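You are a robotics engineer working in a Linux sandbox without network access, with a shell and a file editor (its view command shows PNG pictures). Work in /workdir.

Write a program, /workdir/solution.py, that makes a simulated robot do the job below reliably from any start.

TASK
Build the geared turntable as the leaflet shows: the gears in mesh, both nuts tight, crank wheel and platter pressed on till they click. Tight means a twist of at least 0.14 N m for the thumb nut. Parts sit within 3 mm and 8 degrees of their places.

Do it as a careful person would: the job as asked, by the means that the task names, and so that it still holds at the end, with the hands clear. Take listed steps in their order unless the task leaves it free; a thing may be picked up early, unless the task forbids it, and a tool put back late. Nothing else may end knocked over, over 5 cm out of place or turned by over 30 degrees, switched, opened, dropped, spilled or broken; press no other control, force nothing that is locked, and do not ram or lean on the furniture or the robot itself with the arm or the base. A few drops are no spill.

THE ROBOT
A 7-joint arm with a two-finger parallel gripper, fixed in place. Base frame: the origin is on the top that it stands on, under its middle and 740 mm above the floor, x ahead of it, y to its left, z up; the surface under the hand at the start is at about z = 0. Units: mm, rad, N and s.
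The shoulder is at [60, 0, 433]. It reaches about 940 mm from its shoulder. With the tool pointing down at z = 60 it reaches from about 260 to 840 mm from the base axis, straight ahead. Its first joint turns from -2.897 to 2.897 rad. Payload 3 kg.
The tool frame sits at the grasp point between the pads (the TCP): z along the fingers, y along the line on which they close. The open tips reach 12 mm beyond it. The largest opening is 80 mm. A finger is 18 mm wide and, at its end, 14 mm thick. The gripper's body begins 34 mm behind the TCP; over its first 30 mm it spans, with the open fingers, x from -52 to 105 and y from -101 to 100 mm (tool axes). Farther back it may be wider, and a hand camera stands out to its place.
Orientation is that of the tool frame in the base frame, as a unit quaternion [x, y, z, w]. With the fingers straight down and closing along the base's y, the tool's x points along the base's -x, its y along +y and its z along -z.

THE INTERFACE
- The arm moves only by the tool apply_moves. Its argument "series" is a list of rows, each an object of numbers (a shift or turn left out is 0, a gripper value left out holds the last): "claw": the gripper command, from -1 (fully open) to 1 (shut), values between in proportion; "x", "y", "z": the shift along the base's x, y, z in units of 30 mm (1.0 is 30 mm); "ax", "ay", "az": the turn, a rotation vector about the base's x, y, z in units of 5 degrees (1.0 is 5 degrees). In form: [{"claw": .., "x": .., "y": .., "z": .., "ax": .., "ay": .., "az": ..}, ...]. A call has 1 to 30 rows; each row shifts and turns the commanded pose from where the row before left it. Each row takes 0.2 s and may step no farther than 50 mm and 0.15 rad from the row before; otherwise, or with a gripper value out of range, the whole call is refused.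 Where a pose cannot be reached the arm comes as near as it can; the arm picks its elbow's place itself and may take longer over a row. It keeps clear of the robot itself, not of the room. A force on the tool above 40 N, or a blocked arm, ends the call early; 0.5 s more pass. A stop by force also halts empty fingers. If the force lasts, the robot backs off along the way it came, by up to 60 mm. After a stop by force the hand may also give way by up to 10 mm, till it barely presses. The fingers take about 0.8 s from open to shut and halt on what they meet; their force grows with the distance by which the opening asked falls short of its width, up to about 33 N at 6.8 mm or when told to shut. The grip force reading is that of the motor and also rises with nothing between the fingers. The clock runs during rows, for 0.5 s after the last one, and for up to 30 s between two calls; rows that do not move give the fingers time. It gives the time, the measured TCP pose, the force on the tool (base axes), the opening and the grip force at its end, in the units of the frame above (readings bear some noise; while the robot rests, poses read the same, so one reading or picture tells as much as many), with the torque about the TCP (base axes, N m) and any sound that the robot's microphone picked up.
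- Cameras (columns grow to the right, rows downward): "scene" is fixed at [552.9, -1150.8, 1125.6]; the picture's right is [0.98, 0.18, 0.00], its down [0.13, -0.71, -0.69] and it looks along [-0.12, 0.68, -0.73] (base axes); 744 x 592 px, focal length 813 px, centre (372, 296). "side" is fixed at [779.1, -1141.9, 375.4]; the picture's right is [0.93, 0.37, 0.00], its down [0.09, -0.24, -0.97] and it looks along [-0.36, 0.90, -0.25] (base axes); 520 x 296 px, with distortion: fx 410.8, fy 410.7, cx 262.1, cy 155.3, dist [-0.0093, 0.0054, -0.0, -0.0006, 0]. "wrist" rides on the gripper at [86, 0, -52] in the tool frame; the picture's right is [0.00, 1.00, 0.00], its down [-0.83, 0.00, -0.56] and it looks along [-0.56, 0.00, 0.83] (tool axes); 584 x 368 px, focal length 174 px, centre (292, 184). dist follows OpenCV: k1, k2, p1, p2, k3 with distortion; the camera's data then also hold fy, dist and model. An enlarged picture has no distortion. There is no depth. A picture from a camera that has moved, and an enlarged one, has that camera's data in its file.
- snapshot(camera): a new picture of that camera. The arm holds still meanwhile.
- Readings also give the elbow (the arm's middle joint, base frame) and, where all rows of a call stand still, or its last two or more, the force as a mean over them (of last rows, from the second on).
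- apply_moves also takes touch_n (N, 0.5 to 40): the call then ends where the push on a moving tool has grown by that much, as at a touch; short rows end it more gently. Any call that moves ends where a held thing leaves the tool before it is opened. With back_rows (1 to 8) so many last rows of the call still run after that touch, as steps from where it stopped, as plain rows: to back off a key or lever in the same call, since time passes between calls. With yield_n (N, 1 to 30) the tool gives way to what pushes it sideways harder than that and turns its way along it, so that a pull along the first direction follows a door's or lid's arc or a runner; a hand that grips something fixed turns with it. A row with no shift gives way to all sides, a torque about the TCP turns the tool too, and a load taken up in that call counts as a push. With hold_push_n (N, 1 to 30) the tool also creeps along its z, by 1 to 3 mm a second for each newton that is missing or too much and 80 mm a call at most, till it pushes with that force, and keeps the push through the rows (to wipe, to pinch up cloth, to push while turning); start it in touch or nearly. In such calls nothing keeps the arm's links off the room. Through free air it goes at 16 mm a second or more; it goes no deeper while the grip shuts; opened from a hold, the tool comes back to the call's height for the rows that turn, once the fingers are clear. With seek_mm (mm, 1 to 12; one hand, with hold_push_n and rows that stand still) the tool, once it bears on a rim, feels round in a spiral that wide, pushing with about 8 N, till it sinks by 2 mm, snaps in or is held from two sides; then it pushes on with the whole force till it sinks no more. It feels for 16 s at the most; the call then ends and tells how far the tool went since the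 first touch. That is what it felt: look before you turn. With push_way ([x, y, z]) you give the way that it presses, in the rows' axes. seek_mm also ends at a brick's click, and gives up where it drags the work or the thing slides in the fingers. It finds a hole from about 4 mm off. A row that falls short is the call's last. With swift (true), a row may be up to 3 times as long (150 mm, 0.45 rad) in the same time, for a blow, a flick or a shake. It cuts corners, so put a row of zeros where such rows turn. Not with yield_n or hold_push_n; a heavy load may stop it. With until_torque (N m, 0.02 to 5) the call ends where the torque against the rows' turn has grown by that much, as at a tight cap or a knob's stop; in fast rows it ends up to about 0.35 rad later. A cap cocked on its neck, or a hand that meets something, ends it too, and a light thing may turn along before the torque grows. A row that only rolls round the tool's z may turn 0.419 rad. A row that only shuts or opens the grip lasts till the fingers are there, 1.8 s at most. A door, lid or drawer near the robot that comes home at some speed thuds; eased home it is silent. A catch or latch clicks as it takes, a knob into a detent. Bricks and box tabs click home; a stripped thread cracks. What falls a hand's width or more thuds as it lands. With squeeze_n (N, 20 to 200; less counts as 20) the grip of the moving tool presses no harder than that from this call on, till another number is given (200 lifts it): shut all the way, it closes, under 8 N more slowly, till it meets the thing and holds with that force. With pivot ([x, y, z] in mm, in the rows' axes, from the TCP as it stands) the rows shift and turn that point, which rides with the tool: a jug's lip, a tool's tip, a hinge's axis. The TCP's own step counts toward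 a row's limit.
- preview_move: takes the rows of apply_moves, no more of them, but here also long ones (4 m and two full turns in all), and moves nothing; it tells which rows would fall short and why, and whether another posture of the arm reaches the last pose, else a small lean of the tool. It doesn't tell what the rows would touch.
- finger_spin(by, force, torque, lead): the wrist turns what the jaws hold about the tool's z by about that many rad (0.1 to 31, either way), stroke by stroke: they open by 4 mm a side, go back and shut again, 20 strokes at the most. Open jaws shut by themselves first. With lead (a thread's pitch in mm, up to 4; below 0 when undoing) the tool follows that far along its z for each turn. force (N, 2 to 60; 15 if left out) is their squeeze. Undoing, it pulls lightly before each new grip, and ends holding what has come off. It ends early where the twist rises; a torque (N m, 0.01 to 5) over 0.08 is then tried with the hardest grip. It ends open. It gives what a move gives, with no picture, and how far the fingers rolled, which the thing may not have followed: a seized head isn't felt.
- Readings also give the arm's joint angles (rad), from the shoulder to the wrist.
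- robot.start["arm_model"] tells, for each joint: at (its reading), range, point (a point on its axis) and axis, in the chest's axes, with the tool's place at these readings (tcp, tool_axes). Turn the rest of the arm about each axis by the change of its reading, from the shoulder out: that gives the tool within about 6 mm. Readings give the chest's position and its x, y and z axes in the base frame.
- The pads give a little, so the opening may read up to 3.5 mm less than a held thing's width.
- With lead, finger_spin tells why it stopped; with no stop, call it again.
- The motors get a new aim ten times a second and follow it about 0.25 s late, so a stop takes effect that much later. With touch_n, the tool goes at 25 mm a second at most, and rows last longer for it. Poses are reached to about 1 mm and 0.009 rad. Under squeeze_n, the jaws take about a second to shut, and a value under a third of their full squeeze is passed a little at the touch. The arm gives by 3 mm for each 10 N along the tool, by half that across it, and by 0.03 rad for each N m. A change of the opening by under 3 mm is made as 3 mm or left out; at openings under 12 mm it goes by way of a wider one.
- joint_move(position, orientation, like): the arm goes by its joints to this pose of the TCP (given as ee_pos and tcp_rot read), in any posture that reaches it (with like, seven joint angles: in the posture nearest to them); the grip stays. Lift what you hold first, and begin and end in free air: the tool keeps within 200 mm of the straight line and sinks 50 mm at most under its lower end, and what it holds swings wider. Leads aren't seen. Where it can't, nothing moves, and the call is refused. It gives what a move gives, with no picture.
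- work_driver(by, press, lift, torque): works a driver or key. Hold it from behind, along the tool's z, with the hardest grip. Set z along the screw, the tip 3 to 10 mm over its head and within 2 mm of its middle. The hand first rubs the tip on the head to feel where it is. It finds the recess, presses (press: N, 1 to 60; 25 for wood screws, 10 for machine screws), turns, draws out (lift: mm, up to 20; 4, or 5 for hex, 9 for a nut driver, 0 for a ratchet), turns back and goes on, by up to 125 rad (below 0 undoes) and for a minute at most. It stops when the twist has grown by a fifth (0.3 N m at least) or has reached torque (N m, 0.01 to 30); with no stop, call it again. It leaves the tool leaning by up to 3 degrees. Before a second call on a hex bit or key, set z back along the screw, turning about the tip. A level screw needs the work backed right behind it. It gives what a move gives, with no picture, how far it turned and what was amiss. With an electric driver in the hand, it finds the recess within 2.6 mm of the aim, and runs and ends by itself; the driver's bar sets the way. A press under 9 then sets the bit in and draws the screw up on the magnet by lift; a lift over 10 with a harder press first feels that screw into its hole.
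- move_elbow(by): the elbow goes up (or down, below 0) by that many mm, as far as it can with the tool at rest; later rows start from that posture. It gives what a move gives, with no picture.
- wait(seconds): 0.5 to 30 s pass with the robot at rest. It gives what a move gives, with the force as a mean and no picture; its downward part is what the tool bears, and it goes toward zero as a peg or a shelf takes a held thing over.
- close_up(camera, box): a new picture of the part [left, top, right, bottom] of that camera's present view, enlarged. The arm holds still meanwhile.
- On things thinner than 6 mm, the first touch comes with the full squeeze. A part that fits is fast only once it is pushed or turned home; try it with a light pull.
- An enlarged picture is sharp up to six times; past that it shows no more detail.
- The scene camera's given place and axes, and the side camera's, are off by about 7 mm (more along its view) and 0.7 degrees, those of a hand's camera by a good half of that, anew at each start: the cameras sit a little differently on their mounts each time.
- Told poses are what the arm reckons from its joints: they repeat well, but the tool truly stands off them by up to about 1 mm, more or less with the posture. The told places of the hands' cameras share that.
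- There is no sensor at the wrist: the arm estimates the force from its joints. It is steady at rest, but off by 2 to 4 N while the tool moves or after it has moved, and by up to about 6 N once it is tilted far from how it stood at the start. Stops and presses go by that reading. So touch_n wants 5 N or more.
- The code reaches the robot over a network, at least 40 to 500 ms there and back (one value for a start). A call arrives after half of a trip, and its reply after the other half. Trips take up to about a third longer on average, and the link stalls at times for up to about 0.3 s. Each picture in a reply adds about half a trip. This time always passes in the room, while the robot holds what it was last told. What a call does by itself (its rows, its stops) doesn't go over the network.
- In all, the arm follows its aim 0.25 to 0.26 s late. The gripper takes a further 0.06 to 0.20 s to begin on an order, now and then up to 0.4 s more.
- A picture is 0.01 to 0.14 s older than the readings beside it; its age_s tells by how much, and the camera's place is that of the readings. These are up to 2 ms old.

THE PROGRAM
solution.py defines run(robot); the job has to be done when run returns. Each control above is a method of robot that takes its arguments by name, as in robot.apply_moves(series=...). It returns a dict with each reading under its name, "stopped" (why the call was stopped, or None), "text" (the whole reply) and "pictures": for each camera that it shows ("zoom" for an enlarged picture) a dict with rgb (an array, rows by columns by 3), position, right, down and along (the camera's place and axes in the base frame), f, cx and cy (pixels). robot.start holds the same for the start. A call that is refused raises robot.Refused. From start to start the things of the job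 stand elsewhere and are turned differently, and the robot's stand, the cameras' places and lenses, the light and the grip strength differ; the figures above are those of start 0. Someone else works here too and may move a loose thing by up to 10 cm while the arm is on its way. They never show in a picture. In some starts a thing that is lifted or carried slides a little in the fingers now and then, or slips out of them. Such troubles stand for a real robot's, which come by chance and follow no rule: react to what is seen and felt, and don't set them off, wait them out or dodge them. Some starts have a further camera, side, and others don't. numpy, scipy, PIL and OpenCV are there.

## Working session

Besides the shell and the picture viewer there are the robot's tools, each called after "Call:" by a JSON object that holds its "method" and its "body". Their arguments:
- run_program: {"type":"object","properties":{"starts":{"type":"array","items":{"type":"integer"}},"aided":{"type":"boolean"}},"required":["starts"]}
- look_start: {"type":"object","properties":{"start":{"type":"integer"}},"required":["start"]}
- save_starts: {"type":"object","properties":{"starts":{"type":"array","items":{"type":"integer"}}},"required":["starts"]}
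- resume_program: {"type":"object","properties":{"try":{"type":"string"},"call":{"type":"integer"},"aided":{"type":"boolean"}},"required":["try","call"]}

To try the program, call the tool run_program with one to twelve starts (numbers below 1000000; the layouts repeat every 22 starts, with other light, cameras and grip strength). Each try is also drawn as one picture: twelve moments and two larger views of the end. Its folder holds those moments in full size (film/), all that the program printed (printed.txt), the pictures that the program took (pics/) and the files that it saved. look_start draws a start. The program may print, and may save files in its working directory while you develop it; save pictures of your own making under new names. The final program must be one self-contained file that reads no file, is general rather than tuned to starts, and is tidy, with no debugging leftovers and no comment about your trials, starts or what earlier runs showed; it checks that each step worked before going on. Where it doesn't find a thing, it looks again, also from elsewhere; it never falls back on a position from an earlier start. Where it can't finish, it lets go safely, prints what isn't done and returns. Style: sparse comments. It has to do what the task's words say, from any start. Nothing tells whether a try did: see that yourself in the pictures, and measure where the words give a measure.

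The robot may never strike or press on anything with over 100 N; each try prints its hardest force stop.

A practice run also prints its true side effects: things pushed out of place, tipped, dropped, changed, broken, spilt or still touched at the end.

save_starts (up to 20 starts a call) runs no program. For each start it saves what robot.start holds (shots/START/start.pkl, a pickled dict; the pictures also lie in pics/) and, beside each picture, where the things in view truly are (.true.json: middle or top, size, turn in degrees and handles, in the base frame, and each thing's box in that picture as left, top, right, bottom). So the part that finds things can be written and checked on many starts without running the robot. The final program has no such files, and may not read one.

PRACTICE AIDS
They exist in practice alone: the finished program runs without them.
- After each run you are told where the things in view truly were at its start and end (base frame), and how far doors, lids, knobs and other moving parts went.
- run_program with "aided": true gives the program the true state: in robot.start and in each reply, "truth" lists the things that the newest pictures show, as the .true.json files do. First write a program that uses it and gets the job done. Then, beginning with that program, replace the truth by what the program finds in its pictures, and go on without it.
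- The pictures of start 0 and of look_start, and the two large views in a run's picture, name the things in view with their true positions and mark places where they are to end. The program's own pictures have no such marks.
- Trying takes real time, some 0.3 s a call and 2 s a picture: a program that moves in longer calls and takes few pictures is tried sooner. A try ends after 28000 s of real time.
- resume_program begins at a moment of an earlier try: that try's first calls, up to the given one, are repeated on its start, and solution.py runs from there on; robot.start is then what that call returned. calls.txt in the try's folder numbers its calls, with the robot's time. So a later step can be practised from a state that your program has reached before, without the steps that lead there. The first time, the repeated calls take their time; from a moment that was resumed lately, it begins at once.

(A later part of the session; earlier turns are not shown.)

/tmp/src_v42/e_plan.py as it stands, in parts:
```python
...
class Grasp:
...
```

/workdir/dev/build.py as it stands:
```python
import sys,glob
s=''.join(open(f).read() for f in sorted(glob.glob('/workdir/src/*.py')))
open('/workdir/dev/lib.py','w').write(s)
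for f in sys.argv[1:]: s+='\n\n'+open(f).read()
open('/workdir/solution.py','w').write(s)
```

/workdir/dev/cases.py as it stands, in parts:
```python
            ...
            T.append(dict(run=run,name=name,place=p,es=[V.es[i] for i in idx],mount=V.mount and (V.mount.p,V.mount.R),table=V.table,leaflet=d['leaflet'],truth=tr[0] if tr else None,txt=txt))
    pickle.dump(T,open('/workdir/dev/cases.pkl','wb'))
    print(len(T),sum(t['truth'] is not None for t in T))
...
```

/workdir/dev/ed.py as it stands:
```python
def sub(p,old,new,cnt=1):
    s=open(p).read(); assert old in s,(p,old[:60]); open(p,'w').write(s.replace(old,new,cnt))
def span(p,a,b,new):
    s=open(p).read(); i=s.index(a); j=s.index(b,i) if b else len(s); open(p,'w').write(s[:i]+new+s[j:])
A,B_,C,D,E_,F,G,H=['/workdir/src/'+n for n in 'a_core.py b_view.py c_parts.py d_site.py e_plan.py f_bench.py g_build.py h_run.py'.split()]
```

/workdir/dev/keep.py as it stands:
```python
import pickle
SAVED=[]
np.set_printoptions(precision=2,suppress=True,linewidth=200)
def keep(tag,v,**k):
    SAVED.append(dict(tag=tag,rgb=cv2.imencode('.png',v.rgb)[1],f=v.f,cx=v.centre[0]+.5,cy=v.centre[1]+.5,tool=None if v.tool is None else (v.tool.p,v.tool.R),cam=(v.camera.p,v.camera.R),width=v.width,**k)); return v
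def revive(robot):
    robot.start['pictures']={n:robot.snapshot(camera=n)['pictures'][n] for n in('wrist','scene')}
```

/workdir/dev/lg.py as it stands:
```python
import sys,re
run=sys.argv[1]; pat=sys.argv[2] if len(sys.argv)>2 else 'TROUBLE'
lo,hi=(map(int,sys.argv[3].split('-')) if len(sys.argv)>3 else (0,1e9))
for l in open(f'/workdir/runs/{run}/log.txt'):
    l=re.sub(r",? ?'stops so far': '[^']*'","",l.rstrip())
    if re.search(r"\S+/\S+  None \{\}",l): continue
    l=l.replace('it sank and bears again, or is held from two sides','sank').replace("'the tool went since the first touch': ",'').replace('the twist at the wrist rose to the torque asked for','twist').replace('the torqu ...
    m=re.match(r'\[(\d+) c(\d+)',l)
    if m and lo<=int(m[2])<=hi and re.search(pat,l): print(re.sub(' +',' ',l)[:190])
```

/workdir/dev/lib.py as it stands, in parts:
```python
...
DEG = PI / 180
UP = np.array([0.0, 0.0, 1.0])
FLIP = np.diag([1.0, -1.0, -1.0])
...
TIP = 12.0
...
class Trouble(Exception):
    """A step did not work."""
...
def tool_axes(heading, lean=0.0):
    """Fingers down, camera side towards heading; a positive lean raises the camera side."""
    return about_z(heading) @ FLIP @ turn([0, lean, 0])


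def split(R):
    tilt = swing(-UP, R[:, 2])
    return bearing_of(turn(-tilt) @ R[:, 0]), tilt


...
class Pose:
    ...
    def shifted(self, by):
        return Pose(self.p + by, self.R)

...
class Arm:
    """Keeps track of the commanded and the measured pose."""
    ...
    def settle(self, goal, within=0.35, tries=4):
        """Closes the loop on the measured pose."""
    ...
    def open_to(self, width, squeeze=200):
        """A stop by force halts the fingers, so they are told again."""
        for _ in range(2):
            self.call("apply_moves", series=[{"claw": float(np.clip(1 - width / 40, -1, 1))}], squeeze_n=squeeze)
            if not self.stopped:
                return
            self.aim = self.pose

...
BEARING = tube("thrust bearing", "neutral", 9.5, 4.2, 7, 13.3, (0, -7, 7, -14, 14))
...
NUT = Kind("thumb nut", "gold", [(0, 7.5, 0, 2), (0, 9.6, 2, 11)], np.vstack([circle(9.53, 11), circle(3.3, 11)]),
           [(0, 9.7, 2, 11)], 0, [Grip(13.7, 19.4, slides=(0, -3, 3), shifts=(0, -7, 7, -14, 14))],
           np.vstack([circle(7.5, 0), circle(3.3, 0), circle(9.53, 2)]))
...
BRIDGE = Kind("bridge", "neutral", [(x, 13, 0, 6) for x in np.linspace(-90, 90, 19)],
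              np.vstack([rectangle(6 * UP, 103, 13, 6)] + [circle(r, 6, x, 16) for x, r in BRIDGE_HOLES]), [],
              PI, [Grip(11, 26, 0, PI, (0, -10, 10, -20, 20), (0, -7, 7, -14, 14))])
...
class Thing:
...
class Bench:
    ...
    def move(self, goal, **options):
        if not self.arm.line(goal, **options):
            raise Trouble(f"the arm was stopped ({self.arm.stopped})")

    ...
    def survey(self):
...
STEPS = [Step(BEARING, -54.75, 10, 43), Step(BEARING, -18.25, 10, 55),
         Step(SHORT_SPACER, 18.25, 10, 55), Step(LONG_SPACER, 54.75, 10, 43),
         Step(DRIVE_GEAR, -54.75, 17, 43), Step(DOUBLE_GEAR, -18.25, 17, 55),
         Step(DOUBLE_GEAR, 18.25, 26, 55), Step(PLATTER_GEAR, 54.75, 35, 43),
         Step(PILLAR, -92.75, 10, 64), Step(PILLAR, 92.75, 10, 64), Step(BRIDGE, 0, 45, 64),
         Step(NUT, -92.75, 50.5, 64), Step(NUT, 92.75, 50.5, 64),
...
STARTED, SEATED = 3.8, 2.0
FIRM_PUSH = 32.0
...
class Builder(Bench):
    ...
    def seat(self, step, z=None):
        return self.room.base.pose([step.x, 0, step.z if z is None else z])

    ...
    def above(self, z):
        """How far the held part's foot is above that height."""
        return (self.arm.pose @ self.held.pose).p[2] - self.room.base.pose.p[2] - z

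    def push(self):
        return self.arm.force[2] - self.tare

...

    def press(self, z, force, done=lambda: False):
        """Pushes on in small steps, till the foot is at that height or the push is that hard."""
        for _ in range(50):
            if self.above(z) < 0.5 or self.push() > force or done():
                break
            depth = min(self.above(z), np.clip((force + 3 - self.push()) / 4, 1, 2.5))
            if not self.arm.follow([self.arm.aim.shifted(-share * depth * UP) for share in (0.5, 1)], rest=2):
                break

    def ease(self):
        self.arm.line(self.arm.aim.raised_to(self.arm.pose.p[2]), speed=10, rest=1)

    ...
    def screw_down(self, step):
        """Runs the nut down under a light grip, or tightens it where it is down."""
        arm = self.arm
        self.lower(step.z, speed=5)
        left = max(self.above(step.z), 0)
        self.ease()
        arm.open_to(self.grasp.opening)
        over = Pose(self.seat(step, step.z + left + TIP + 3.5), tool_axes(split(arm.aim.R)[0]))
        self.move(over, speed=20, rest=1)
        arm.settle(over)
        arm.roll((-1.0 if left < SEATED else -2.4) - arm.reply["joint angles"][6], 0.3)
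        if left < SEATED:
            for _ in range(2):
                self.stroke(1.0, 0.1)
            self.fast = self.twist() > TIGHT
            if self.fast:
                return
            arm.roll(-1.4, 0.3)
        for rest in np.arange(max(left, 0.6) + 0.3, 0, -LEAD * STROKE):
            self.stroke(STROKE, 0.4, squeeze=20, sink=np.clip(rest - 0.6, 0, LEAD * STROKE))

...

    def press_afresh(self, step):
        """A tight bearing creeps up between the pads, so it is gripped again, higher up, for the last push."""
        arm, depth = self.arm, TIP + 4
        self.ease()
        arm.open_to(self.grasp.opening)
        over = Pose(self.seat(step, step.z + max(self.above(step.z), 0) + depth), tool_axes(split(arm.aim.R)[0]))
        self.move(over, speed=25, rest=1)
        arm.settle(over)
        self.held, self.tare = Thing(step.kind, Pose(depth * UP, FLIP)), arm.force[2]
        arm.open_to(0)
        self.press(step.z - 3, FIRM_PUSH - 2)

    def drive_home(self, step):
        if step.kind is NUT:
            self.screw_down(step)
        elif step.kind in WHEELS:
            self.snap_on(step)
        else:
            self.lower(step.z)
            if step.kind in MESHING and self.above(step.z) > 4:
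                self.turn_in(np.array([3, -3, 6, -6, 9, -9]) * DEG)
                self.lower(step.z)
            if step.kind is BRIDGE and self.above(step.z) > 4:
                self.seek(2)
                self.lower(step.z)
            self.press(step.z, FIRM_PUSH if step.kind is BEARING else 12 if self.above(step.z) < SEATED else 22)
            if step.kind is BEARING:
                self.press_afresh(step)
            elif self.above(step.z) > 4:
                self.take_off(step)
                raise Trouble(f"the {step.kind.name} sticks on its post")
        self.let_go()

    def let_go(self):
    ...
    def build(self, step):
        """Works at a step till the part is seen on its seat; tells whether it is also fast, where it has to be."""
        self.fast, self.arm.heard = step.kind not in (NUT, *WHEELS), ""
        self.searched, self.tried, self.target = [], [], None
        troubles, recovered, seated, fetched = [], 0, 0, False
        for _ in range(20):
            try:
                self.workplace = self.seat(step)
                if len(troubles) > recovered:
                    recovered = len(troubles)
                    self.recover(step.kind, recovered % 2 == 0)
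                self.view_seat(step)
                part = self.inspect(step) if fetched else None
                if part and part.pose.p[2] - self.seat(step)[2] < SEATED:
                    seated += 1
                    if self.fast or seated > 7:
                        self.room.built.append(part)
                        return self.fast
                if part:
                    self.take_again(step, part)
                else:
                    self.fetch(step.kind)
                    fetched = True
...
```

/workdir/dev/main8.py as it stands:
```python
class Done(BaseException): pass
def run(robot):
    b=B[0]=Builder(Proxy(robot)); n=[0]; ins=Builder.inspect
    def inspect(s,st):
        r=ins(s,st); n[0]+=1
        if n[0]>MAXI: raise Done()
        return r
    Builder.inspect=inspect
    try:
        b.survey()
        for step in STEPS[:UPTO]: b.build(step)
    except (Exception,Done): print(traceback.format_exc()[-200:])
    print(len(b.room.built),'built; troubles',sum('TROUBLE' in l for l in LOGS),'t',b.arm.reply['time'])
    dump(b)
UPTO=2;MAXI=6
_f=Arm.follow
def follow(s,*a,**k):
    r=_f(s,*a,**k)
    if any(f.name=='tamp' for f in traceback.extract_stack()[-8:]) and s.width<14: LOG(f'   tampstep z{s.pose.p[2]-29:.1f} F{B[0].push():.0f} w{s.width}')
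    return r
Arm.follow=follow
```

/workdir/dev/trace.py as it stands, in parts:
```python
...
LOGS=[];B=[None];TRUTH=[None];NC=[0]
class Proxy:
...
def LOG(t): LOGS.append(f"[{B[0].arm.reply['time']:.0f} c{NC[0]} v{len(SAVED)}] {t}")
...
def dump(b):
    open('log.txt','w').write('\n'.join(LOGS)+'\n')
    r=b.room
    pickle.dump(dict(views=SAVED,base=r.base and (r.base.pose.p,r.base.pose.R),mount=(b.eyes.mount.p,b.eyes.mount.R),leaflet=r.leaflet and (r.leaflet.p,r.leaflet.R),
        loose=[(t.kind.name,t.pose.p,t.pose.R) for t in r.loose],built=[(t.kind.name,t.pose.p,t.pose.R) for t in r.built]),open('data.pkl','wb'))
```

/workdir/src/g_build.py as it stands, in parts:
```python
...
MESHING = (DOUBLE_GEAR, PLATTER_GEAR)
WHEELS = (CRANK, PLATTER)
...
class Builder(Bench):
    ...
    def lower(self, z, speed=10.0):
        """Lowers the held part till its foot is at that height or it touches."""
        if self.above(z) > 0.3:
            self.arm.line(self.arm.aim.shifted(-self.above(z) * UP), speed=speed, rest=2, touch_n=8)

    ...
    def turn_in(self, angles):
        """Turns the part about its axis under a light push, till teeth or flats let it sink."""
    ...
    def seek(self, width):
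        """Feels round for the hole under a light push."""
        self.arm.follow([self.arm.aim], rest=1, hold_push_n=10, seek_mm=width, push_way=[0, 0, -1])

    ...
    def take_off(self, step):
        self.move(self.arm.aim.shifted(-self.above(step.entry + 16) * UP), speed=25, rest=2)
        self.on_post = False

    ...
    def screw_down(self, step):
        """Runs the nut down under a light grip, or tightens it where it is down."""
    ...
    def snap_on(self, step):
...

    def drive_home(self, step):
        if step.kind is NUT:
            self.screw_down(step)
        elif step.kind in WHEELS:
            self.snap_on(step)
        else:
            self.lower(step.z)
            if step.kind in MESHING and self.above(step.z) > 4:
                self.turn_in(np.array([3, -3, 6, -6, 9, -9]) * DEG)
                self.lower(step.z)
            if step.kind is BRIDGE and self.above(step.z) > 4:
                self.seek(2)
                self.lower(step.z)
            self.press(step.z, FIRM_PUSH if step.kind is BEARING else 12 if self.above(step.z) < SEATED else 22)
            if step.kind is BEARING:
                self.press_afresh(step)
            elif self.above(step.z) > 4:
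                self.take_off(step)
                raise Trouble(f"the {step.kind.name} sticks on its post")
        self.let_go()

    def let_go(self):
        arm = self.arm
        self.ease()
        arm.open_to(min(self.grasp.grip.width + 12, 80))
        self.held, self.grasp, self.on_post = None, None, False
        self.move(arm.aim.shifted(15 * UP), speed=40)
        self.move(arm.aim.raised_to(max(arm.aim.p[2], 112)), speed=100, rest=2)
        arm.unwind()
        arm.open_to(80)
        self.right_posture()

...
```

```bash
cd /workdir && cat > /tmp/e3.py <<'EOF'
import sys; sys.path.insert(0,'/workdir/dev')
from ed import *
span(G,"    def press_afresh(self, step):","    def drive_home(","""    def hover(self, step, z):
        \"\"\"Sets the open hand upright on the post's axis, with its tips at that height.\"\"\"
        over = Pose(self.seat(step, z + TIP), tool_axes(split(self.arm.aim.R)[0]))
        self.move(over, speed=20, rest=1)
        self.arm.settle(over)
        self.tare = self.arm.force[2]

    def press_afresh(self, step):
        \"\"\"A tight bearing creeps up between the pads, so it is gripped again, higher up, for the last push.\"\"\"
        self.ease()
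        self.arm.open_to(self.grasp.opening)
        self.hover(step, step.z + max(self.above(step.z), 0) + 4)
        self.arm.open_to(0)
        self.held = Thing(step.kind, Pose((TIP + 4) * UP, FLIP))
        self.press(step.z - 2.5, FIRM_PUSH - 2)

    def tamp(self, step, proud):
        \"\"\"Presses a bearing home from above; nothing cushions the finger tips, so they creep.\"\"\"
        self.grasp = Grasp(self.arm.aim, step.kind.grips[0], 12, False)
        self.arm.open_to(30)
        self.hover(step, step.z + proud + step.kind.height + 6)
        self.arm.open_to(self.grasp.opening)
        self.held, self.on_post = Thing(step.kind, Pose((TIP + step.kind.height) * UP, FLIP)), True
        self.press(step.z - 3, FIRM_PUSH - 4, rows=10)
        self.let_go()

""")
sub(G,"done=lambda: False):","done=lambda: False, rows=2):")
sub(G,"[self.arm.aim.shifted(-share * depth * UP) for share in (0.5, 1)]","[self.arm.aim.shifted(-(k + 1) / rows * depth * UP) for k in range(rows)]")
sub(G,"""        over = Pose(self.seat(step, step.z + left + TIP + 3.5), tool_axes(split(arm.aim.R)[0]))
        self.move(over, speed=20, rest=1)
        arm.settle(over)
""","""        self.hover(step, step.z + left + 3.5)
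""")
sub(G,"troubles, recovered, seated, fetched = [], 0, 0, False","troubles, recovered, seated, tamped, fetched = [], 0, 0, 0, False")
sub(G,"""                if part and part.pose.p[2] - self.seat(step)[2] < SEATED:
""","""                proud = part.pose.p[2] - self.seat(step)[2] if part else 0
                if step.kind is BEARING and proud > 1.2 and tamped < 2:
                    tamped += 1
                    self.tamp(step, proud)
                    continue
                if part and proud < SEATED:
""")
EOF
python3 /tmp/e3.py && grep -n "class Grasp" -A22 src/e_plan.py
```

```text
100:class Grasp:
101-    pose: Pose
102-    grip: Grip
103-    opening: float
104-    plain: bool
105-
106-    def along(self, shares):
107-        return [backed(self.pose, STANDOFF * (1 - share)) for share in shares]
108-
109-    @property
110-    def way(self):
111-        return self.along([0, 0.3, 0.5, 0.65, 0.8, 0.9, 1])
112-
113-
114-def grasp_on(thing, grip, heading, lean=0.0, slide=0.0, shift=0.0):
115-    """The lowest corner of the fingers goes where the tips belong; slide is along the pads, shift across them."""
116-    R = tool_axes(heading, lean)
117-    corner = -np.clip(lean / (20 * DEG), -1, 1) * (5 if grip.z < 15 else 2)
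118-    height = max(thing.pose.p[2] + grip.z - TIP, 1.3) + (9 - abs(corner)) * abs(np.sin(lean))
119-    anchor = at_height(thing.pose.p + slide * level(heading) + shift * R[:, 1], height)
120-    plain = lean == 0 and grip.cost == 0 and (abs(slide) + abs(shift) < 4 or thing.kind is BRIDGE)
121-    return Grasp(Pose(anchor - R @ [corner, 0, TIP], R), grip, min(80.0, grip.width + 13 + 2 * abs(shift)), plain)
122-
```

```bash
cd /workdir && cat > /tmp/e4.py <<'EOF'
import sys; sys.path.insert(0,'/workdir/dev')
from ed import *
sub(G,"        self.arm.open_to(30)\n","")
EOF
python3 /tmp/e4.py && cat > dev/main9.py <<'EOF'
class Done(BaseException): pass
_p=Builder.press; N=[0]
def press(s,z,force,*a,**k):
    if sys._getframe(1).f_code.co_name=='drive_home':
        N[0]+=1; z+=2.2 if N[0]==1 else 15
    return _p(s,z,force,*a,**k)
Builder.press=press
Builder.press_afresh=lambda s,st:None
def run(robot):
    b=B[0]=Builder(Proxy(robot)); n=[0]; ins=Builder.inspect
    def inspect(s,st):
        r=ins(s,st); n[0]+=1
        if n[0]>MAXI: raise Done()
        return r
    Builder.inspect=inspect
    try:
        b.survey()
        for step in STEPS[:UPTO]: b.build(step)
    except (Exception,Done): print(traceback.format_exc()[-200:])
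    print(len(b.room.built),'built; troubles',sum('TROUBLE' in l for l in LOGS),'t',b.arm.reply['time'])
    dump(b)
UPTO=2;MAXI=8
_f=Arm.follow
def follow(s,*a,**k):
    r=_f(s,*a,**k)
    if any(f.name=='tamp' for f in traceback.extract_stack()[-8:]) and s.width<14: LOG(f'   step z{s.pose.p[2]-29:.1f} F{B[0].push():.0f}')
    return r
Arm.follow=follow
EOF
python3 dev/build.py dev/keep.py dev/trace.py dev/main9.py
```

```text
(no output)
```

Call:
{"method": "run_program", "body": {"starts": [111,75], "aided": true}}

```text
start 111: the program ran to its end; ended at 450 s after 259 calls; force stops 0; side effects: none; picture: runs/050_start111/film.png
truly, at the start (base frame, mm): thrust bearing middle [560.0, -518.0, 4.0], turned -53.0 degrees; bridge pillar middle [654.0, -109.0, 18.0], turned -90.0 degrees; thrust bearing middle [822.0, -196.0, 4.0], turned -132.0 degrees; bridge pillar middle [784.0, -286.0, 18.0], turned -55.0 degrees; short spacer middle [444.0, -277.0, 8.0], turned -171.0 degrees; long spacer middle [547.0, 6.0, 13.0], turned 116.0 degrees; drive gear middle [335.0, -166.0, 24.0], turned -89.0 degrees; double gear middle [505.0, 45.0, 9.0], turned 34.0 degrees; double gear middle [490.0, -336.0, 9.0], turned -15.0 degrees; platter gear middle [242.0, 109.0, 15.0], turned -62.0 degrees; gear bridge middle [567.0, -114.0, 15.0], turned -49.0 degrees; thumb nut middle [728.0, -266.0, 6.0], turned 8.0 degrees; thumb nut middle [733.0, -149.0, 6.0], turned -179.0 degrees; crank wheel middle [314.0, -313.0, 20.0], turned -136.0 degrees; platter middle [755.0, -451.0, 10.0], turned -33.0 degrees; turntable base middle [516.0, -191.0, 32.0], turned -45.0 degrees
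truly, at the end (base frame, mm): thrust bearing middle [476.0, -152.0, 13.0], turned -24.0 degrees; bridge pillar middle [654.0, -109.0, 18.0], turned -90.0 degrees; thrust bearing middle [502.0, -178.0, 13.0], turned 159.0 degrees; bridge pillar middle [784.0, -286.0, 18.0], turned -55.0 degrees; short spacer middle [444.0, -277.0, 8.0], turned -171.0 degrees; long spacer middle [547.0, 6.0, 13.0], turned 116.0 degrees; drive gear middle [335.0, -166.0, 24.0], turned -89.0 degrees; double gear middle [505.0, 45.0, 9.0], turned 34.0 degrees; double gear middle [490.0, -336.0, 9.0], turned -15.0 degrees; platter gear middle [242.0, 109.0, 15.0], turned -62.0 degrees; gear bridge middle [567.0, -114.0, 15.0], turned -49.0 degrees; thumb nut middle [728.0, -266.0, 6.0], turned 8.0 degrees; thumb nut middle [733.0, -149.0, 6.0], turned -179.0 degrees; crank wheel middle [314.0, -313.0, 20.0], turned -136.0 degrees; platter middle [755.0, -451.0, 10.0], turned -33.0 degrees; turntable base middle [515.0, -190.0, 32.0], turned -45.0 degrees
2 built; troubles 0 t 448.6

start 75: the program ran to its end; ended at 344 s after 243 calls; force stops 0; side effects: none; picture: runs/050_start75/film.png
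truly, at the start (base frame, mm): thrust bearing middle [284.0, 242.0, 4.0], turned 8.0 degrees; bridge pillar middle [198.0, 178.0, 18.0], turned -99.0 degrees; thrust bearing middle [402.0, 139.0, 4.0], turned -89.0 degrees; bridge pillar middle [639.0, 249.0, 18.0], turned -175.0 degrees; short spacer middle [260.0, 75.0, 8.0], turned -173.0 degrees; long spacer middle [251.0, 113.0, 13.0], turned 26.0 degrees; drive gear middle [673.0, 94.0, 24.0], turned 121.0 degrees; double gear middle [746.0, 166.0, 9.0], turned 10.0 degrees; double gear middle [611.0, 385.0, 9.0], turned 159.0 degrees; platter gear middle [804.0, 290.0, 15.0], turned 159.0 degrees; gear bridge middle [498.0, 56.0, 15.0], turned 179.0 degrees; thumb nut middle [333.0, 185.0, 6.0], turned 11.0 degrees; thumb nut middle [244.0, 389.0, 6.0], turned 54.0 degrees; crank wheel middle [856.0, 10.0, 20.0], turned 97.0 degrees; platter middle [403.0, 337.0, 10.0], turned -12.0 degrees; turntable base middle [550.0, 170.0, 32.0], turned 180.0 degrees
truly, at the end (base frame, mm): thrust bearing middle [569.0, 170.0, 13.0], turned -22.0 degrees; bridge pillar middle [198.0, 178.0, 18.0], turned -99.0 degrees; thrust bearing middle [606.0, 170.0, 13.0], turned -88.0 degrees; bridge pillar middle [639.0, 249.0, 18.0], turned -175.0 degrees; short spacer middle [260.0, 75.0, 8.0], turned -173.0 degrees; long spacer middle [251.0, 113.0, 13.0], turned 26.0 degrees; drive gear middle [673.0, 94.0, 24.0], turned 121.0 degrees; double gear middle [746.0, 166.0, 9.0], turned 10.0 degrees; double gear middle [611.0, 385.0, 9.0], turned 159.0 degrees; platter gear middle [804.0, 290.0, 15.0], turned 159.0 degrees; gear bridge middle [498.0, 56.0, 15.0], turned 179.0 degrees; thumb nut middle [333.0, 185.0,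 6.0], turned 11.0 degrees; thumb nut middle [244.0, 389.0, 6.0], turned 54.0 degrees; crank wheel middle [856.0, 10.0, 20.0], turned 97.0 degrees; platter middle [403.0, 337.0, 10.0], turned -12.0 degrees; turntable base middle [550.0, 170.0, 32.0], turned 180.0 degrees
2 built; troubles 0 t 343.1
```

```bash
cd /workdir && for s in 111 75; do echo == $s; python3 dev/lg.py 050_start$s 'TROUBLE|limit|step z|press|INSPECT|CHECK' | cut -d']' -f2 | tr '\n' ';' | sed 's/ step //g'; echo; done
```

```text
== 111
 press 12.2: 0.1 F19/32; INSPECT thrust bearing [0.14 0.24 2.59;z6.2 F-1;z3.0 F-1;z2.5 F5;z2.5 F10;z2.4 F16;z0.3 F17;z-0.5 F24;z-0.5 F29; press 7.0: 2.7 F29/28;z-0.3 F-1; INSPECT thrust bearing [ 0.18 0.23 -0.12; press 25.0: 0.4 F23/32; INSPECT thrust bearing [ 0.35 0.23 15.65;z19.7 F-1;z16.5 F0;z15.6 F3;z15.5 F11;z15.5 F17;z14.9 F23;z13.7 F24;z12.1 F23;z10.0 F24;z7.8 F24;z6.4 F23;z4.8 F23;z1.9 F23;z0.2 F23;z-0.6 F26;z-0.6 F28; press 7.0: 2.6 F28/28;z0.0 F-0; INSPECT thrust bearing [ 0.23 0.27 -0.02;
== 75
 press 12.2: 0.1 F23/32; INSPECT thrust bearing [-0.12 0.03 3.85;z7.0 F-0;z5.1 F-1;z3.3 F3;z3.2 F8;z3.2 F15;z3.1 F20;z2.1 F23;z-0.2 F23;z-0.5 F28;z-0.5 F30; press 7.0: 2.4 F30/28;z-0.3 F1; INSPECT thrust bearing [-0.16 0.05 0.18; press 25.0: -0.1 F22/32; INSPECT thrust bearing [-0.15 -0.31 15.5 ;z19.0 F1;z17.0 F1;z15.0 F2;z14.9 F9;z14.9 F14;z14.8 F22;z13.1 F24;z11.7 F25;z9.7 F24;z8.1 F24;z6.2 F24;z4.6 F24;z3.2 F24;z1.1 F22;z-0.5 F23;z-0.5 F28; press 7.0: 2.4 F28/28;z-0.3 F1; INSPECT thrust bearing [-0.09 -0.28 0.4 ;
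```

```bash
cd /workdir && cp -r src /tmp/src_v43 && python3 dev/build.py dev/keep.py dev/trace.py dev/main5.py
```

```text
(no output)
```

Call:
{"method": "run_program", "body": {"starts": [65,69,70,72,61,66], "aided": true}}

```text
start 65: the program ran to its end; ended at 1435 s after 1179 calls; force stops 0; side effects: none; picture: runs/051_start65/film.png
truly, at the start (base frame, mm): thrust bearing middle [625.0, 392.0, 4.0], turned 178.0 degrees; bridge pillar middle [707.0, 78.0, 18.0], turned -72.0 degrees; thrust bearing middle [430.0, 77.0, 4.0], turned 27.0 degrees; bridge pillar middle [753.0, 86.0, 18.0], turned 132.0 degrees; short spacer middle [534.0, 131.0, 8.0], turned -165.0 degrees; long spacer middle [664.0, 224.0, 13.0], turned -127.0 degrees; drive gear middle [274.0, 260.0, 24.0], turned 109.0 degrees; double gear middle [352.0, 74.0, 9.0], turned -14.0 degrees; double gear middle [515.0, 35.0, 9.0], turned -159.0 degrees; platter gear middle [272.0, 328.0, 15.0], turned -179.0 degrees; gear bridge middle [459.0, 322.0, 15.0], turned 0.0 degrees; thumb nut middle [604.0, 225.0, 6.0], turned 67.0 degrees; thumb nut middle [796.0, 123.0, 6.0], turned -103.0 degrees; crank wheel middle [176.0, 168.0, 20.0], turned -39.0 degrees; platter middle [759.0, 300.0, 10.0], turned -124.0 degrees; leaflet middle [403.0, 530.0, 133.0], turned -1.0 degrees
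truly, at the end (base frame, mm): thrust bearing middle [431.0, 229.0, 13.0], turned -157.0 degrees; bridge pillar middle [357.0, 228.0, 27.0], turned -39.0 degrees; thrust bearing middle [395.0, 229.0, 13.0], turned 56.0 degrees; bridge pillar middle [542.0, 230.0, 27.0], turned 149.0 degrees; short spacer middle [468.0, 229.0, 18.0], turned -7.0 degrees; long spacer middle [504.0, 229.0, 22.0], turned -119.0 degrees; drive gear middle [395.0, 229.0, 40.0], turned 95.0 degrees; double gear middle [468.0, 229.0, 34.0], turned -12.0 degrees; double gear middle [431.0, 229.0, 25.0], turned -130.0 degrees; platter gear middle [504.0, 229.0, 49.0], turned 151.0 degrees; gear bridge middle [449.0, 229.0, 48.0], turned 0.0 degrees; thumb nut middle [356.0, 229.0, 62.0], turned 103.0 degrees; thumb nut middle [542.0, 229.0, 62.0], turned 14.0 degrees; crank wheel middle [394.0, 229.0, 74.0], turned -82.0 degrees; platter middle [504.0, 229.0, 63.0], turned -150.0 degrees; turntable base middle [449.0, 229.0, 32.0], turned 0.0 degrees
15 built; troubles 3 t 1435.3 shor:245 pill:84 thum:150 thum:205 cran:135

start 69: the program ran to its end; ended at 1660 s after 1193 calls; force stops 0; side effects: none; picture: runs/051_start69/film.png
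truly, at the start (base frame, mm): thrust bearing middle [467.0, -394.0, 4.0], turned 87.0 degrees; bridge pillar middle [718.0, -199.0, 18.0], turned -133.0 degrees; thrust bearing middle [515.0, -353.0, 4.0], turned -66.0 degrees; bridge pillar middle [426.0, -218.0, 18.0], turned 104.0 degrees; short spacer middle [782.0, -291.0, 8.0], turned -63.0 degrees; long spacer middle [735.0, -403.0, 13.0], turned 34.0 degrees; drive gear middle [259.0, -65.0, 24.0], turned -56.0 degrees; double gear middle [473.0, -23.0, 9.0], turned 55.0 degrees; double gear middle [253.0, 33.0, 9.0], turned 153.0 degrees; platter gear middle [368.0, -9.0, 15.0], turned 68.0 degrees; gear bridge middle [616.0, -118.0, 15.0], turned -39.0 degrees; thumb nut middle [398.0, -259.0, 6.0], turned 3.0 degrees; thumb nut middle [518.0, -414.0, 6.0], turned 27.0 degrees; crank wheel middle [340.0, -150.0, 20.0], turned -160.0 degrees; platter middle [808.0, -368.0, 10.0], turned -129.0 degrees; turntable base middle [516.0, -191.0, 32.0], turned -45.0 degrees
truly, at the end (base frame, mm): thrust bearing middle [478.0, -151.0, 13.0], turned 112.0 degrees; bridge pillar middle [581.0, -257.0, 27.0], turned 47.0 degrees; thrust bearing middle [504.0, -178.0, 13.0], turned -55.0 degrees; bridge pillar middle [451.0, -125.0, 27.0], turned 158.0 degrees; short spacer middle [529.0, -203.0, 18.0], turned -68.0 degrees; long spacer middle [555.0, -229.0, 22.0], turned 40.0 degrees; drive gear middle [477.0, -151.0, 40.0], turned -67.0 degrees; double gear middle [503.0, -177.0, 25.0], turned 63.0 degrees; double gear middle [529.0, -203.0, 34.0], turned 93.0 degrees; platter gear middle [554.0, -229.0, 49.0], turned 45.0 degrees; gear bridge middle [516.0, -191.0, 48.0], turned -45.0 degrees; thumb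 nut middle [451.0, -124.0, 62.0], turned -25.0 degrees; thumb nut middle [582.0, -257.0, 62.0], turned 42.0 degrees; crank wheel middle [477.0, -151.0, 74.0], turned 173.0 degrees; platter middle [554.0, -229.0, 63.0], turned -135.0 degrees; turntable base middle [516.0, -190.0, 32.0], turned -45.0 degrees
15 built; troubles 0 t 1659.9 thru:178 shor:130 pill:287 thum:92 cran:97

start 70: the program ran to its end; ended at 1712 s after 1207 calls; force stops 0; side effects: none; picture: runs/051_start70/film.png
truly, at the start (base frame, mm): thrust bearing middle [731.0, -339.0, 4.0], turned -1.0 degrees; bridge pillar middle [573.0, -148.0, 18.0], turned -139.0 degrees; thrust bearing middle [631.0, -371.0, 4.0], turned 168.0 degrees; bridge pillar middle [507.0, -411.0, 18.0], turned -15.0 degrees; short spacer middle [476.0, -281.0, 8.0], turned 75.0 degrees; long spacer middle [462.0, -472.0, 13.0], turned -113.0 degrees; drive gear middle [405.0, -118.0, 24.0], turned 97.0 degrees; double gear middle [302.0, -243.0, 9.0], turned 115.0 degrees; double gear middle [472.0, -76.0, 9.0], turned 134.0 degrees; platter gear middle [444.0, 21.0, 15.0], turned -74.0 degrees; gear bridge middle [599.0, -93.0, 15.0], turned -41.0 degrees; thumb nut middle [662.0, -412.0, 6.0], turned -105.0 degrees; thumb nut middle [699.0, -286.0, 6.0], turned -105.0 degrees; crank wheel middle [256.0, 20.0, 20.0], turned 20.0 degrees; platter middle [543.0, -561.0, 10.0], turned 128.0 degrees
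truly, at the end (base frame, mm): thrust bearing middle [538.0, -214.0, 14.0], turned -2.0 degrees; bridge pillar middle [485.0, -161.0, 27.0], turned -31.0 degrees; thrust bearing middle [512.0, -188.0, 13.0], turned 173.0 degrees; bridge pillar middle [617.0, -292.0, 27.0], turned 0.0 degrees; short spacer middle [564.0, -240.0, 18.0], turned 117.0 degrees; long spacer middle [590.0, -265.0, 22.0], turned -92.0 degrees; drive gear middle [512.0, -188.0, 40.0], turned 113.0 degrees; double gear middle [564.0, -239.0, 34.0], turned 140.0 degrees; double gear middle [538.0, -214.0, 26.0], turned 121.0 degrees; platter gear middle [590.0, -265.0, 49.0], turned -112.0 degrees; gear bridge middle [551.0, -227.0, 48.0], turned -45.0 degrees; thumb nut middle [617.0, -292.0, 62.0], turned -97.0 degrees; thumb nut middle [485.0, -161.0, 62.0], turned -151.0 degrees; crank wheel middle [512.0, -188.0, 74.0], turned -12.0 degrees; platter middle [590.0, -265.0, 63.0], turned 123.0 degrees; turntable base middle [551.0, -227.0, 32.0], turned -45.0 degrees
15 built; troubles 1 t 1711.3 doub:196 pill:254 brid:166 thum:188 cran:176

start 72: the program ran to its end; ended at 1356 s after 1157 calls; force stops 1, the hardest at 88 N; side effects: none; picture: runs/051_start72/film.png
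truly, at the start (base frame, mm): thrust bearing middle [617.0, 3.0, 4.0], turned 117.0 degrees; bridge pillar middle [558.0, 6.0, 18.0], turned -156.0 degrees; thrust bearing middle [643.0, 138.0, 4.0], turned -21.0 degrees; bridge pillar middle [813.0, 349.0, 18.0], turned -176.0 degrees; short spacer middle [646.0, 69.0, 8.0], turned 88.0 degrees; long spacer middle [516.0, 165.0, 13.0], turned 168.0 degrees; drive gear middle [254.0, 102.0, 24.0], turned 152.0 degrees; double gear middle [326.0, 96.0, 9.0], turned -9.0 degrees; double gear middle [329.0, 201.0, 9.0], turned 72.0 degrees; platter gear middle [352.0, 284.0, 15.0], turned -70.0 degrees; gear bridge middle [518.0, 347.0, 15.0], turned -14.0 degrees; thumb nut middle [677.0, 338.0, 6.0], turned -4.0 degrees; thumb nut middle [802.0, 120.0, 6.0], turned 144.0 degrees; crank wheel middle [227.0, 355.0, 20.0], turned 47.0 degrees; platter middle [750.0, 312.0, 10.0], turned -26.0 degrees
truly, at the end (base frame, mm): thrust bearing middle [492.0, 226.0, 13.0], turned 158.0 degrees; bridge pillar middle [454.0, 224.0, 27.0], turned 8.0 degrees; thrust bearing middle [529.0, 227.0, 13.0], turned 4.0 degrees; bridge pillar middle [640.0, 230.0, 27.0], turned 21.0 degrees; short spacer middle [565.0, 228.0, 18.0], turned 104.0 degrees; long spacer middle [601.0, 229.0, 22.0], turned -179.0 degrees; drive gear middle [491.0, 226.0, 40.0], turned 114.0 degrees; double gear middle [565.0, 228.0, 34.0], turned 1.0 degrees; double gear middle [529.0, 227.0, 25.0], turned 58.0 degrees; platter gear middle [601.0, 229.0, 49.0], turned -93.0 degrees; gear bridge middle [547.0, 227.0, 48.0], turned 2.0 degrees; thumb nut middle [454.0, 224.0, 62.0], turned -55.0 degrees; thumb nut middle [640.0, 230.0, 62.0], turned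 166.0 degrees; crank wheel middle [491.0, 226.0, 74.0], turned -6.0 degrees; platter middle [601.0, 229.0, 63.0], turned -35.0 degrees; turntable base middle [547.0, 227.0, 32.0], turned 2.0 degrees
15 built; troubles 1 t 1356.0 thru:163 pill:148 pill:209 thum:73 thum:80

start 61: the program ran to its end; ended at 1224 s after 995 calls; force stops 0; side effects: none; picture: runs/051_start61/film.png
truly, at the start (base frame, mm): thrust bearing middle [416.0, 105.0, 4.0], turned -175.0 degrees; bridge pillar middle [756.0, 34.0, 18.0], turned 43.0 degrees; thrust bearing middle [640.0, 70.0, 4.0], turned 179.0 degrees; bridge pillar middle [546.0, 28.0, 18.0], turned -101.0 degrees; short spacer middle [508.0, 1.0, 8.0], turned 161.0 degrees; long spacer middle [479.0, 91.0, 13.0], turned -100.0 degrees; drive gear middle [304.0, 210.0, 24.0], turned 103.0 degrees; double gear middle [366.0, 24.0, 9.0], turned -72.0 degrees; double gear middle [264.0, 378.0, 9.0], turned -8.0 degrees; platter gear middle [260.0, -9.0, 15.0], turned 161.0 degrees; gear bridge middle [459.0, 289.0, 15.0], turned 8.0 degrees; thumb nut middle [815.0, 271.0, 6.0], turned -51.0 degrees; thumb nut middle [633.0, 266.0, 6.0], turned 132.0 degrees; crank wheel middle [325.0, 138.0, 20.0], turned 135.0 degrees; platter middle [736.0, 130.0, 10.0], turned 22.0 degrees; parts rest middle [459.0, 289.0, 6.0], turned 8.0 degrees
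truly, at the end (base frame, mm): thrust bearing middle [482.0, 179.0, 14.0], turned 129.0 degrees; bridge pillar middle [593.0, 179.0, 27.0], turned 59.0 degrees; thrust bearing middle [446.0, 179.0, 13.0], turned -158.0 degrees; bridge pillar middle [407.0, 179.0, 27.0], turned -77.0 degrees; short spacer middle [518.0, 179.0, 18.0], turned -177.0 degrees; long spacer middle [555.0, 179.0, 22.0], turned -56.0 degrees; drive gear middle [446.0, 179.0, 40.0], turned 89.0 degrees; double gear middle [518.0, 179.0, 34.0], turned -61.0 degrees; double gear middle [482.0, 179.0, 26.0], turned -36.0 degrees; platter gear middle [555.0, 179.0, 49.0], turned 177.0 degrees; gear bridge middle [500.0, 179.0, 48.0], turned 0.0 degrees; thumb nut middle [593.0, 179.0, 62.0], turned -48.0 degrees; thumb nut middle [407.0, 179.0, 62.0], turned 125.0 degrees; crank wheel middle [446.0, 179.0, 74.0], turned 92.0 degrees; platter middle [555.0, 179.0, 63.0], turned 2.0 degrees; turntable base middle [500.0, 179.0, 32.0], turned 0.0 degrees
15 built; troubles 0 t 1224.0 thru:187 thru:141 thum:89 thum:117 plat:96

start 66: the program ran to its end; ended at 1176 s after 1052 calls; force stops 0; side effects: none; picture: runs/051_start66/film.png
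truly, at the start (base frame, mm): thrust bearing middle [555.0, -379.0, 4.0], turned -173.0 degrees; bridge pillar middle [696.0, -320.0, 18.0], turned -110.0 degrees; thrust bearing middle [480.0, -413.0, 4.0], turned -3.0 degrees; bridge pillar middle [604.0, -370.0, 18.0], turned 149.0 degrees; short spacer middle [364.0, -84.0, 8.0], turned 49.0 degrees; long spacer middle [657.0, -406.0, 13.0], turned 14.0 degrees; drive gear middle [325.0, 25.0, 24.0], turned -24.0 degrees; double gear middle [299.0, -121.0, 9.0], turned -78.0 degrees; double gear middle [311.0, -362.0, 9.0], turned -77.0 degrees; platter gear middle [229.0, -285.0, 15.0], turned 164.0 degrees; gear bridge middle [597.0, -166.0, 15.0], turned -35.0 degrees; thumb nut middle [630.0, -314.0, 6.0], turned -46.0 degrees; thumb nut middle [697.0, -252.0, 6.0], turned -27.0 degrees; crank wheel middle [409.0, -38.0, 20.0], turned -36.0 degrees; platter middle [790.0, -392.0, 10.0], turned 174.0 degrees; turntable base middle [481.0, -226.0, 32.0], turned -45.0 degrees
truly, at the end (base frame, mm): thrust bearing middle [466.0, -213.0, 13.0], turned -157.0 degrees; bridge pillar middle [545.0, -292.0, 27.0], turned -114.0 degrees; thrust bearing middle [441.0, -188.0, 13.0], turned 22.0 degrees; bridge pillar middle [413.0, -160.0, 27.0], turned 157.0 degrees; long spacer middle [518.0, -265.0, 22.0], turned 22.0 degrees; drive gear middle [440.0, -187.0, 40.0], turned -55.0 degrees; double gear middle [492.0, -239.0, 34.0], turned -77.0 degrees; double gear middle [466.0, -214.0, 25.0], turned -48.0 degrees; platter gear middle [518.0, -265.0, 49.0], turned -167.0 degrees; gear bridge middle [479.0, -227.0, 48.0], turned -45.0 degrees; thumb nut middle [413.0, -161.0, 62.0], turned -36.0 degrees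; thumb nut middle [545.0, -292.0, 62.0], turned -56.0 degrees; crank wheel middle [440.0, -187.0, 74.0], turned -116.0 degrees; platter middle [518.0, -265.0, 63.0], turned 133.0 degrees; turntable base middle [479.0, -226.0, 32.0], turned -45.0 degrees; parts rest middle [594.0, -169.0, 6.0], turned -35.0 degrees
15 built; troubles 1 t 1176.3 thru:188 shor:132 plat:77 brid:76 thum:75
```

```bash
cd /workdir && python3 dev/lg.py 051_start72 'limit|TROUBLE|DROPPED'; N=$(grep limit runs/051_start72/log.txt | head -1 | sed 's/^\[[0-9]* c\([0-9]*\).*/\1/'); echo $N; python3 dev/lg.py 051_start72 '.' $((N-45))-$((N+25))
```

```text
[91 c105 v61] DROPPED thrust bearing carry at [596. 69. 91.] base[ 46. -160.]
[91 c105 v61] TROUBLE injected @apply_moves<call<follow<line<move<travel<thread_on<build
[160 c171 v81] press/g row 4: the force on the tool passed its limit at 88 N (the readings are from after the stop) p[494.8 227.4 22. ] F[-4. -3. 22.] w17.2
[431 c368 v118] TROUBLE the long spacer is no longer there @pick<fetch<build
[731 c639 v189] DROPPED pillar carry at [470. 206. 109.] base[-79. -18.]
[731 c639 v189] TROUBLE injected @apply_moves<call<follow<line<move<travel<thread_on<build
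[872 c750 v221] DROPPED pillar lift at [787. 347. 82.] base[243. 113.]
[872 c750 v221] TROUBLE injected @apply_moves<call<follow<pick<fetch<build
[1119 c940 v276] DROPPED thumb nut carry at [557. 276. 93.] base[11. 50.]
[1119 c940 v276] TROUBLE injected @apply_moves<call<follow<line<move<travel<thread_on<build
[1197 c1018 v301] DROPPED thumb nut carry at [750. 162. 93.] base[201. -70.]
[1197 c1018 v301] TROUBLE injected @apply_moves<call<follow<line<move<travel<thread_on<build
171
[107 c126 v72] base6 [-0.29 -0.18] 0.03 m0.65
[107 c127 v73] INSPECT thrust bearing None
[111 c135 v76] LINEUP thrust bearing [616.5 0.8 -0.1] t[0. 0.] y0.0 m0.80 lean0 plainTrue Terr[-0.5 -1.2 -0.6] y119 t0
[121 c142 v78] hand [-0.3 -0.4 12.3] t[0.1 0.1] y150.1 m0.94 was [-0.3 0. 12.3] w17.4 Terr[ 0. -1.3 -0.1] y120 t0
[124 c144 v79] hand [-0.2 -0.4 12.3] t[-0.1 0.1] y150.1 m0.91 was [-0.3 -0.4 12.3] w17.4 Terr[-0.4 -1. 0.9] y120 t0
[128 c148 v80] hand [ 0.1 -0.4 12.1] t[-0.2 0.1] y150.1 m0.88 was [-0.3 -0.4 12.3] w17.4 Terr[-0.5 -0.9 0.4] y150 t0
[128 c149 v81] base0 [-0.06 0.15] 0.09 m0.59
[138 c155 v81] line/lower row 11: touch p[495.7 229.3 51.3] F[ 0. -0. 2.] w17.0
[138 c155 v81] lower 37: 2.0 F2
[139 c156 v81] line/lower row 3: touch p[495.7 229.3 50.5] F[ 0. -0. 2.] w17.0
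[139 c156 v81] lower 10: 28.2 F2
[160 c171 v81] press/g row 4: the force on the tool passed its limit at 88 N (the readings are from after the stop) p[494.8 227.4 22. ] F[-4. -3. 22.] w17.2
[160 c171 v81] press 10.0: -0.3 F22/32
[174 c182 v81] press 7.5: 0.5 F17/30
[182 c189 v82] base6 [-2.18 -0.58] 0.60 m0.66
[184 c191 v83] base6 [ 0.04 -0. ] -0.07 m0.65
[184 c192 v84] INSPECT thrust bearing [0.09 0.18 4.92] y0.4 m0.66 Terr[ 0.2 -1.3 0.4] y157 t0
```

```bash
cd /workdir && python3 dev/lg.py 051_start72 '.' 190-330 | grep -vE "hand|base[06]" | head -40; sed -n '165,175p' runs/051_start72/calls.txt | cut -c1-260; python3 dev/lg.py 051_start72 'CAL'
```

```text
[184 c192 v84] INSPECT thrust bearing [0.09 0.18 4.92] y0.4 m0.66 Terr[ 0.2 -1.3 0.4] y157 t0
[221 c206 v84] press 7.0: 2.9 F30/28
[230 c214 v86] INSPECT thrust bearing [ 0.15 0.3 -0.16] y0.5 m0.73 Terr[ 0.1 -1.4 0.3] y157 t0
[236 c228 v93] LINEUP thrust bearing [643.3 136.7 -0.1] t[0. 0.] y0.0 m0.78 lean0 plainTrue Terr[ 0.3 -1.3 -0.6] y-21 t0
[262 c248 v98] lower 49: 2.3 F6
[270 c249 v98] seek/g row 2: sank {[-0.2, -3.4, -2.5]} p[529.5 224.8 61.7] F[-1. -1. 9.] w18.1
[270 c249 v98] SEEK foot48.7 F9
[271 c250 v98] line/lower row 3: touch p[529.5 224.8 61.7] F[ 0. -3. 1.] w18.1
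[271 c250 v98] lower 10: 38.7 F1
[298 c269 v98] press 10.0: -0.6 F23/32
[315 c282 v98] press 7.5: 0.3 F17/30
[325 c292 v101] INSPECT thrust bearing [0.14 0.33 4.96] y1.8 m0.73 Terr[ 0.6 -1.3 0.4] y4 t2
[362 c306 v101] press 7.0: 3.1 F29/28
[371 c314 v103] INSPECT thrust bearing [0.14 0.28 0.02] y1.8 m0.69 Terr[ 0.6 -1.3 0.5] y4 t0
[378 c325 v107] LINEUP short spacer [645.9 67.4 0. ] t[0. 0.] y0.0 m0.89 lean0 plainTrue Terr[-0.1 -1.6 0. ] y88 t0
165 151.5 s apply_moves
166 152.8 s apply_moves
167 154.2 s apply_moves
168 155.6 s apply_moves
169 157.0 s apply_moves
170 158.3 s apply_moves
171 159.7 s apply_moves
172 160.7 s apply_moves
173 162.3 s apply_moves
174 163.5 s apply_moves
175 164.7 s apply_moves
[46 c41 v18] CAL [-0.4 3.49 -0.85] [ 5.37 -5.83 9.57] base [550.3 228.5 -0.1] t[0. 0.] y-0.2
```

```bash
cd /workdir && grep -H "passed its limit" runs/0[1-5]*/log.txt | sed -E 's/runs\/([^/]*)\/log.txt:\[[0-9]* c([0-9]*)[^]]*\] *([^ ]*) .*limit at ([0-9]*) N.*p(\[[^]]*\]).* w([0-9.]*)/\4 \1 c\2 \3 \5 w\6/' | sort -rn | head -50; echo; grep -c "the fingers met something" runs/0[1-5]*/log.txt | grep -v ":0"; grep -n STANDOFF src/e_plan.py | head -2
```

```text
88 051_start72 c171 press/g [494.8 227.4  22. ] w17.2
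71 047_start111 c147 follow/press [ 477.8 -152.3   28.8] w11.9
45 047_start59 c138 follow/ease [ 441.9 -115.8   28.7] w11.9
45 040_start45 c890 close_in/pick [251.2 116.9  41.6] w27.0
44 043_start62 c1058 press/g [553.  229.5  75.2] w56.3
43 048_start102 c165 follow/press [ 476.2 -153.1   28.9] w12.2
42 047_start102 c139 follow/ease [ 477.1 -151.7   28.3] w11.5
40 048_start75 c201 follow/line [568.1 169.7  28.8] w11.5
40 047_start75 c205 follow/press [568.4 170.3  29. ] w11.5
40 043_start67 c1176 press/g [ 554.5 -228.    75.8] w56.6
40 043_start66 c211 grip/pick [ 438.7 -353.7   13.2] w16.8
40 042_start59 c599 close_in/pick [ 552.9 -340.5   20.5] w27.2
40 042_start44 c525 close_in/pick [ 229.4 -286.1   20.9] w27.3
40 040_start42 c879 set_aside/g [689.2 151.2  13.8] w32.1
40 040_start40 c997 press/g [556.7 229.5  75.6] w56.6
40 037_start38 c108 grip/pick [368.6 401.3  13.4] w16.5
40 036_start6 c419 grip/pick [329.5 200.4  20.3] w26.3
40 036_start2 c877 grip/pick [550.1 483.6  20.7] w25.8
40 030_start3 c95 pick/fetch [ 466.6 -393.2   13.6] w16.7
40 029_start0 c157 seek/g [ 468.5 -214.4   65.9] w16.8

runs/036_start18/log.txt:3
runs/036_start20/log.txt:3
runs/036_start6/log.txt:1
runs/036_start8/log.txt:3
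runs/037_start38/log.txt:1
runs/040_start45/log.txt:5
runs/042_start44/log.txt:1
runs/042_start59/log.txt:1
runs/043_start64/log.txt:1
79:STANDOFF = 78.0
107:        return [backed(self.pose, STANDOFF * (1 - share)) for share in shares]
```

```bash
cd /workdir && cat > /tmp/e5.py <<'EOF'
import sys; sys.path.insert(0,'/workdir/dev')
from ed import *
span(G,"    def press_afresh(self, step):","    def tamp(","")
span(G,"    def drive_home(self, step):","    def let_go(","""    def drive_home(self, step):
        if step.kind is NUT:
            self.screw_down(step)
        elif step.kind in WHEELS:
            self.snap_on(step)
        elif step.kind is BEARING:
            # It creeps up between the pads, so the tips would meet the plate first; the rest is left to tamping.
            self.lower(step.z + 2)
            self.press(step.z + 2, FIRM_PUSH)
        else:
            self.lower(step.z)
            if step.kind in MESHING and self.above(step.z) > 4:
                self.turn_in(np.array([3, -3, 6, -6, 9, -9]) * DEG)
                self.lower(step.z)
            if step.kind is BRIDGE and self.above(step.z) > 4:
                self.seek(2)
                self.lower(step.z)
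            self.press(step.z, 12 if self.above(step.z) < SEATED else 22)
            if self.above(step.z) > 4:
                self.take_off(step)
                raise Trouble(f"the {step.kind.name} sticks on its post")
        self.let_go()

""")
sub(G,"if step.kind is BEARING and proud > 1.2 and tamped < 2:","if part and step.kind is BEARING and tamped < (3 if proud > 1.2 else 1):")
EOF
python3 /tmp/e5.py && sed -n '/def hover/,/def let_go/p' src/g_build.py | head -24 && sed -n '/def build/,/def withdraw/p' src/g_build.py && sed -i 's/^UPTO=2;MAXI=6/UPTO=2;MAXI=9/' dev/main8.py && python3 dev/build.py dev/keep.py dev/trace.py dev/main8.py
```

```text
    def hover(self, step, z):
        """Sets the open hand upright on the post's axis, with its tips at that height."""
        over = Pose(self.seat(step, z + TIP), tool_axes(split(self.arm.aim.R)[0]))
        self.move(over, speed=20, rest=1)
        self.arm.settle(over)
        self.tare = self.arm.force[2]

    def tamp(self, step, proud):
        """Presses a bearing home from above; nothing cushions the finger tips, so they creep."""
        self.grasp = Grasp(self.arm.aim, step.kind.grips[0], 12, False)
        self.hover(step, step.z + proud + step.kind.height + 6)
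        self.arm.open_to(self.grasp.opening)
        self.held, self.on_post = Thing(step.kind, Pose((TIP + step.kind.height) * UP, FLIP)), True
        self.press(step.z - 3, FIRM_PUSH - 4, rows=10)
        self.let_go()

    def drive_home(self, step):
        if step.kind is NUT:
            self.screw_down(step)
        elif step.kind in WHEELS:
            self.snap_on(step)
        elif step.kind is BEARING:
            # It creeps up between the pads, so the tips would meet the plate first; the rest is left to tamping.
            self.lower(step.z + 2)
    def build(self, step):
        """Works at a step till the part is seen on its seat; tells whether it is also fast, where it has to be."""
        self.fast, self.arm.heard = step.kind not in (NUT, *WHEELS), ""
        self.searched, self.tried, self.target = [], [], None
        troubles, recovered, seated, tamped, fetched = [], 0, 0, 0, False
        for _ in range(20):
            try:
                self.workplace = self.seat(step)
                if len(troubles) > recovered:
                    recovered = len(troubles)
                    self.recover(step.kind, recovered % 2 == 0)
                self.view_seat(step)
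                part = self.inspect(step) if fetched else None
                proud = part.pose.p[2] - self.seat(step)[2] if part else 0
                if part and step.kind is BEARING and tamped < (3 if proud > 1.2 else 1):
                    tamped += 1
                    self.tamp(step, proud)
                    continue
                if part and proud < SEATED:
                    seated += 1
                    if self.fast or seated > 7:
                        self.room.built.append(part)
                        return self.fast
                if part:
                    self.take_again(step, part)
                else:
                    self.fetch(step.kind)
                    fetched = True
                    self.thread_on(step)
                self.drive_home(step)
            except SETBACKS as trouble:
                troubles.append(trouble)
                if len(troubles) > 11 or sum(isinstance(t, Missing) for t in troubles) > 1:
                    raise
        raise Trouble(f"the {step.kind.name} does not get to its seat")

    def withdraw(self):
```

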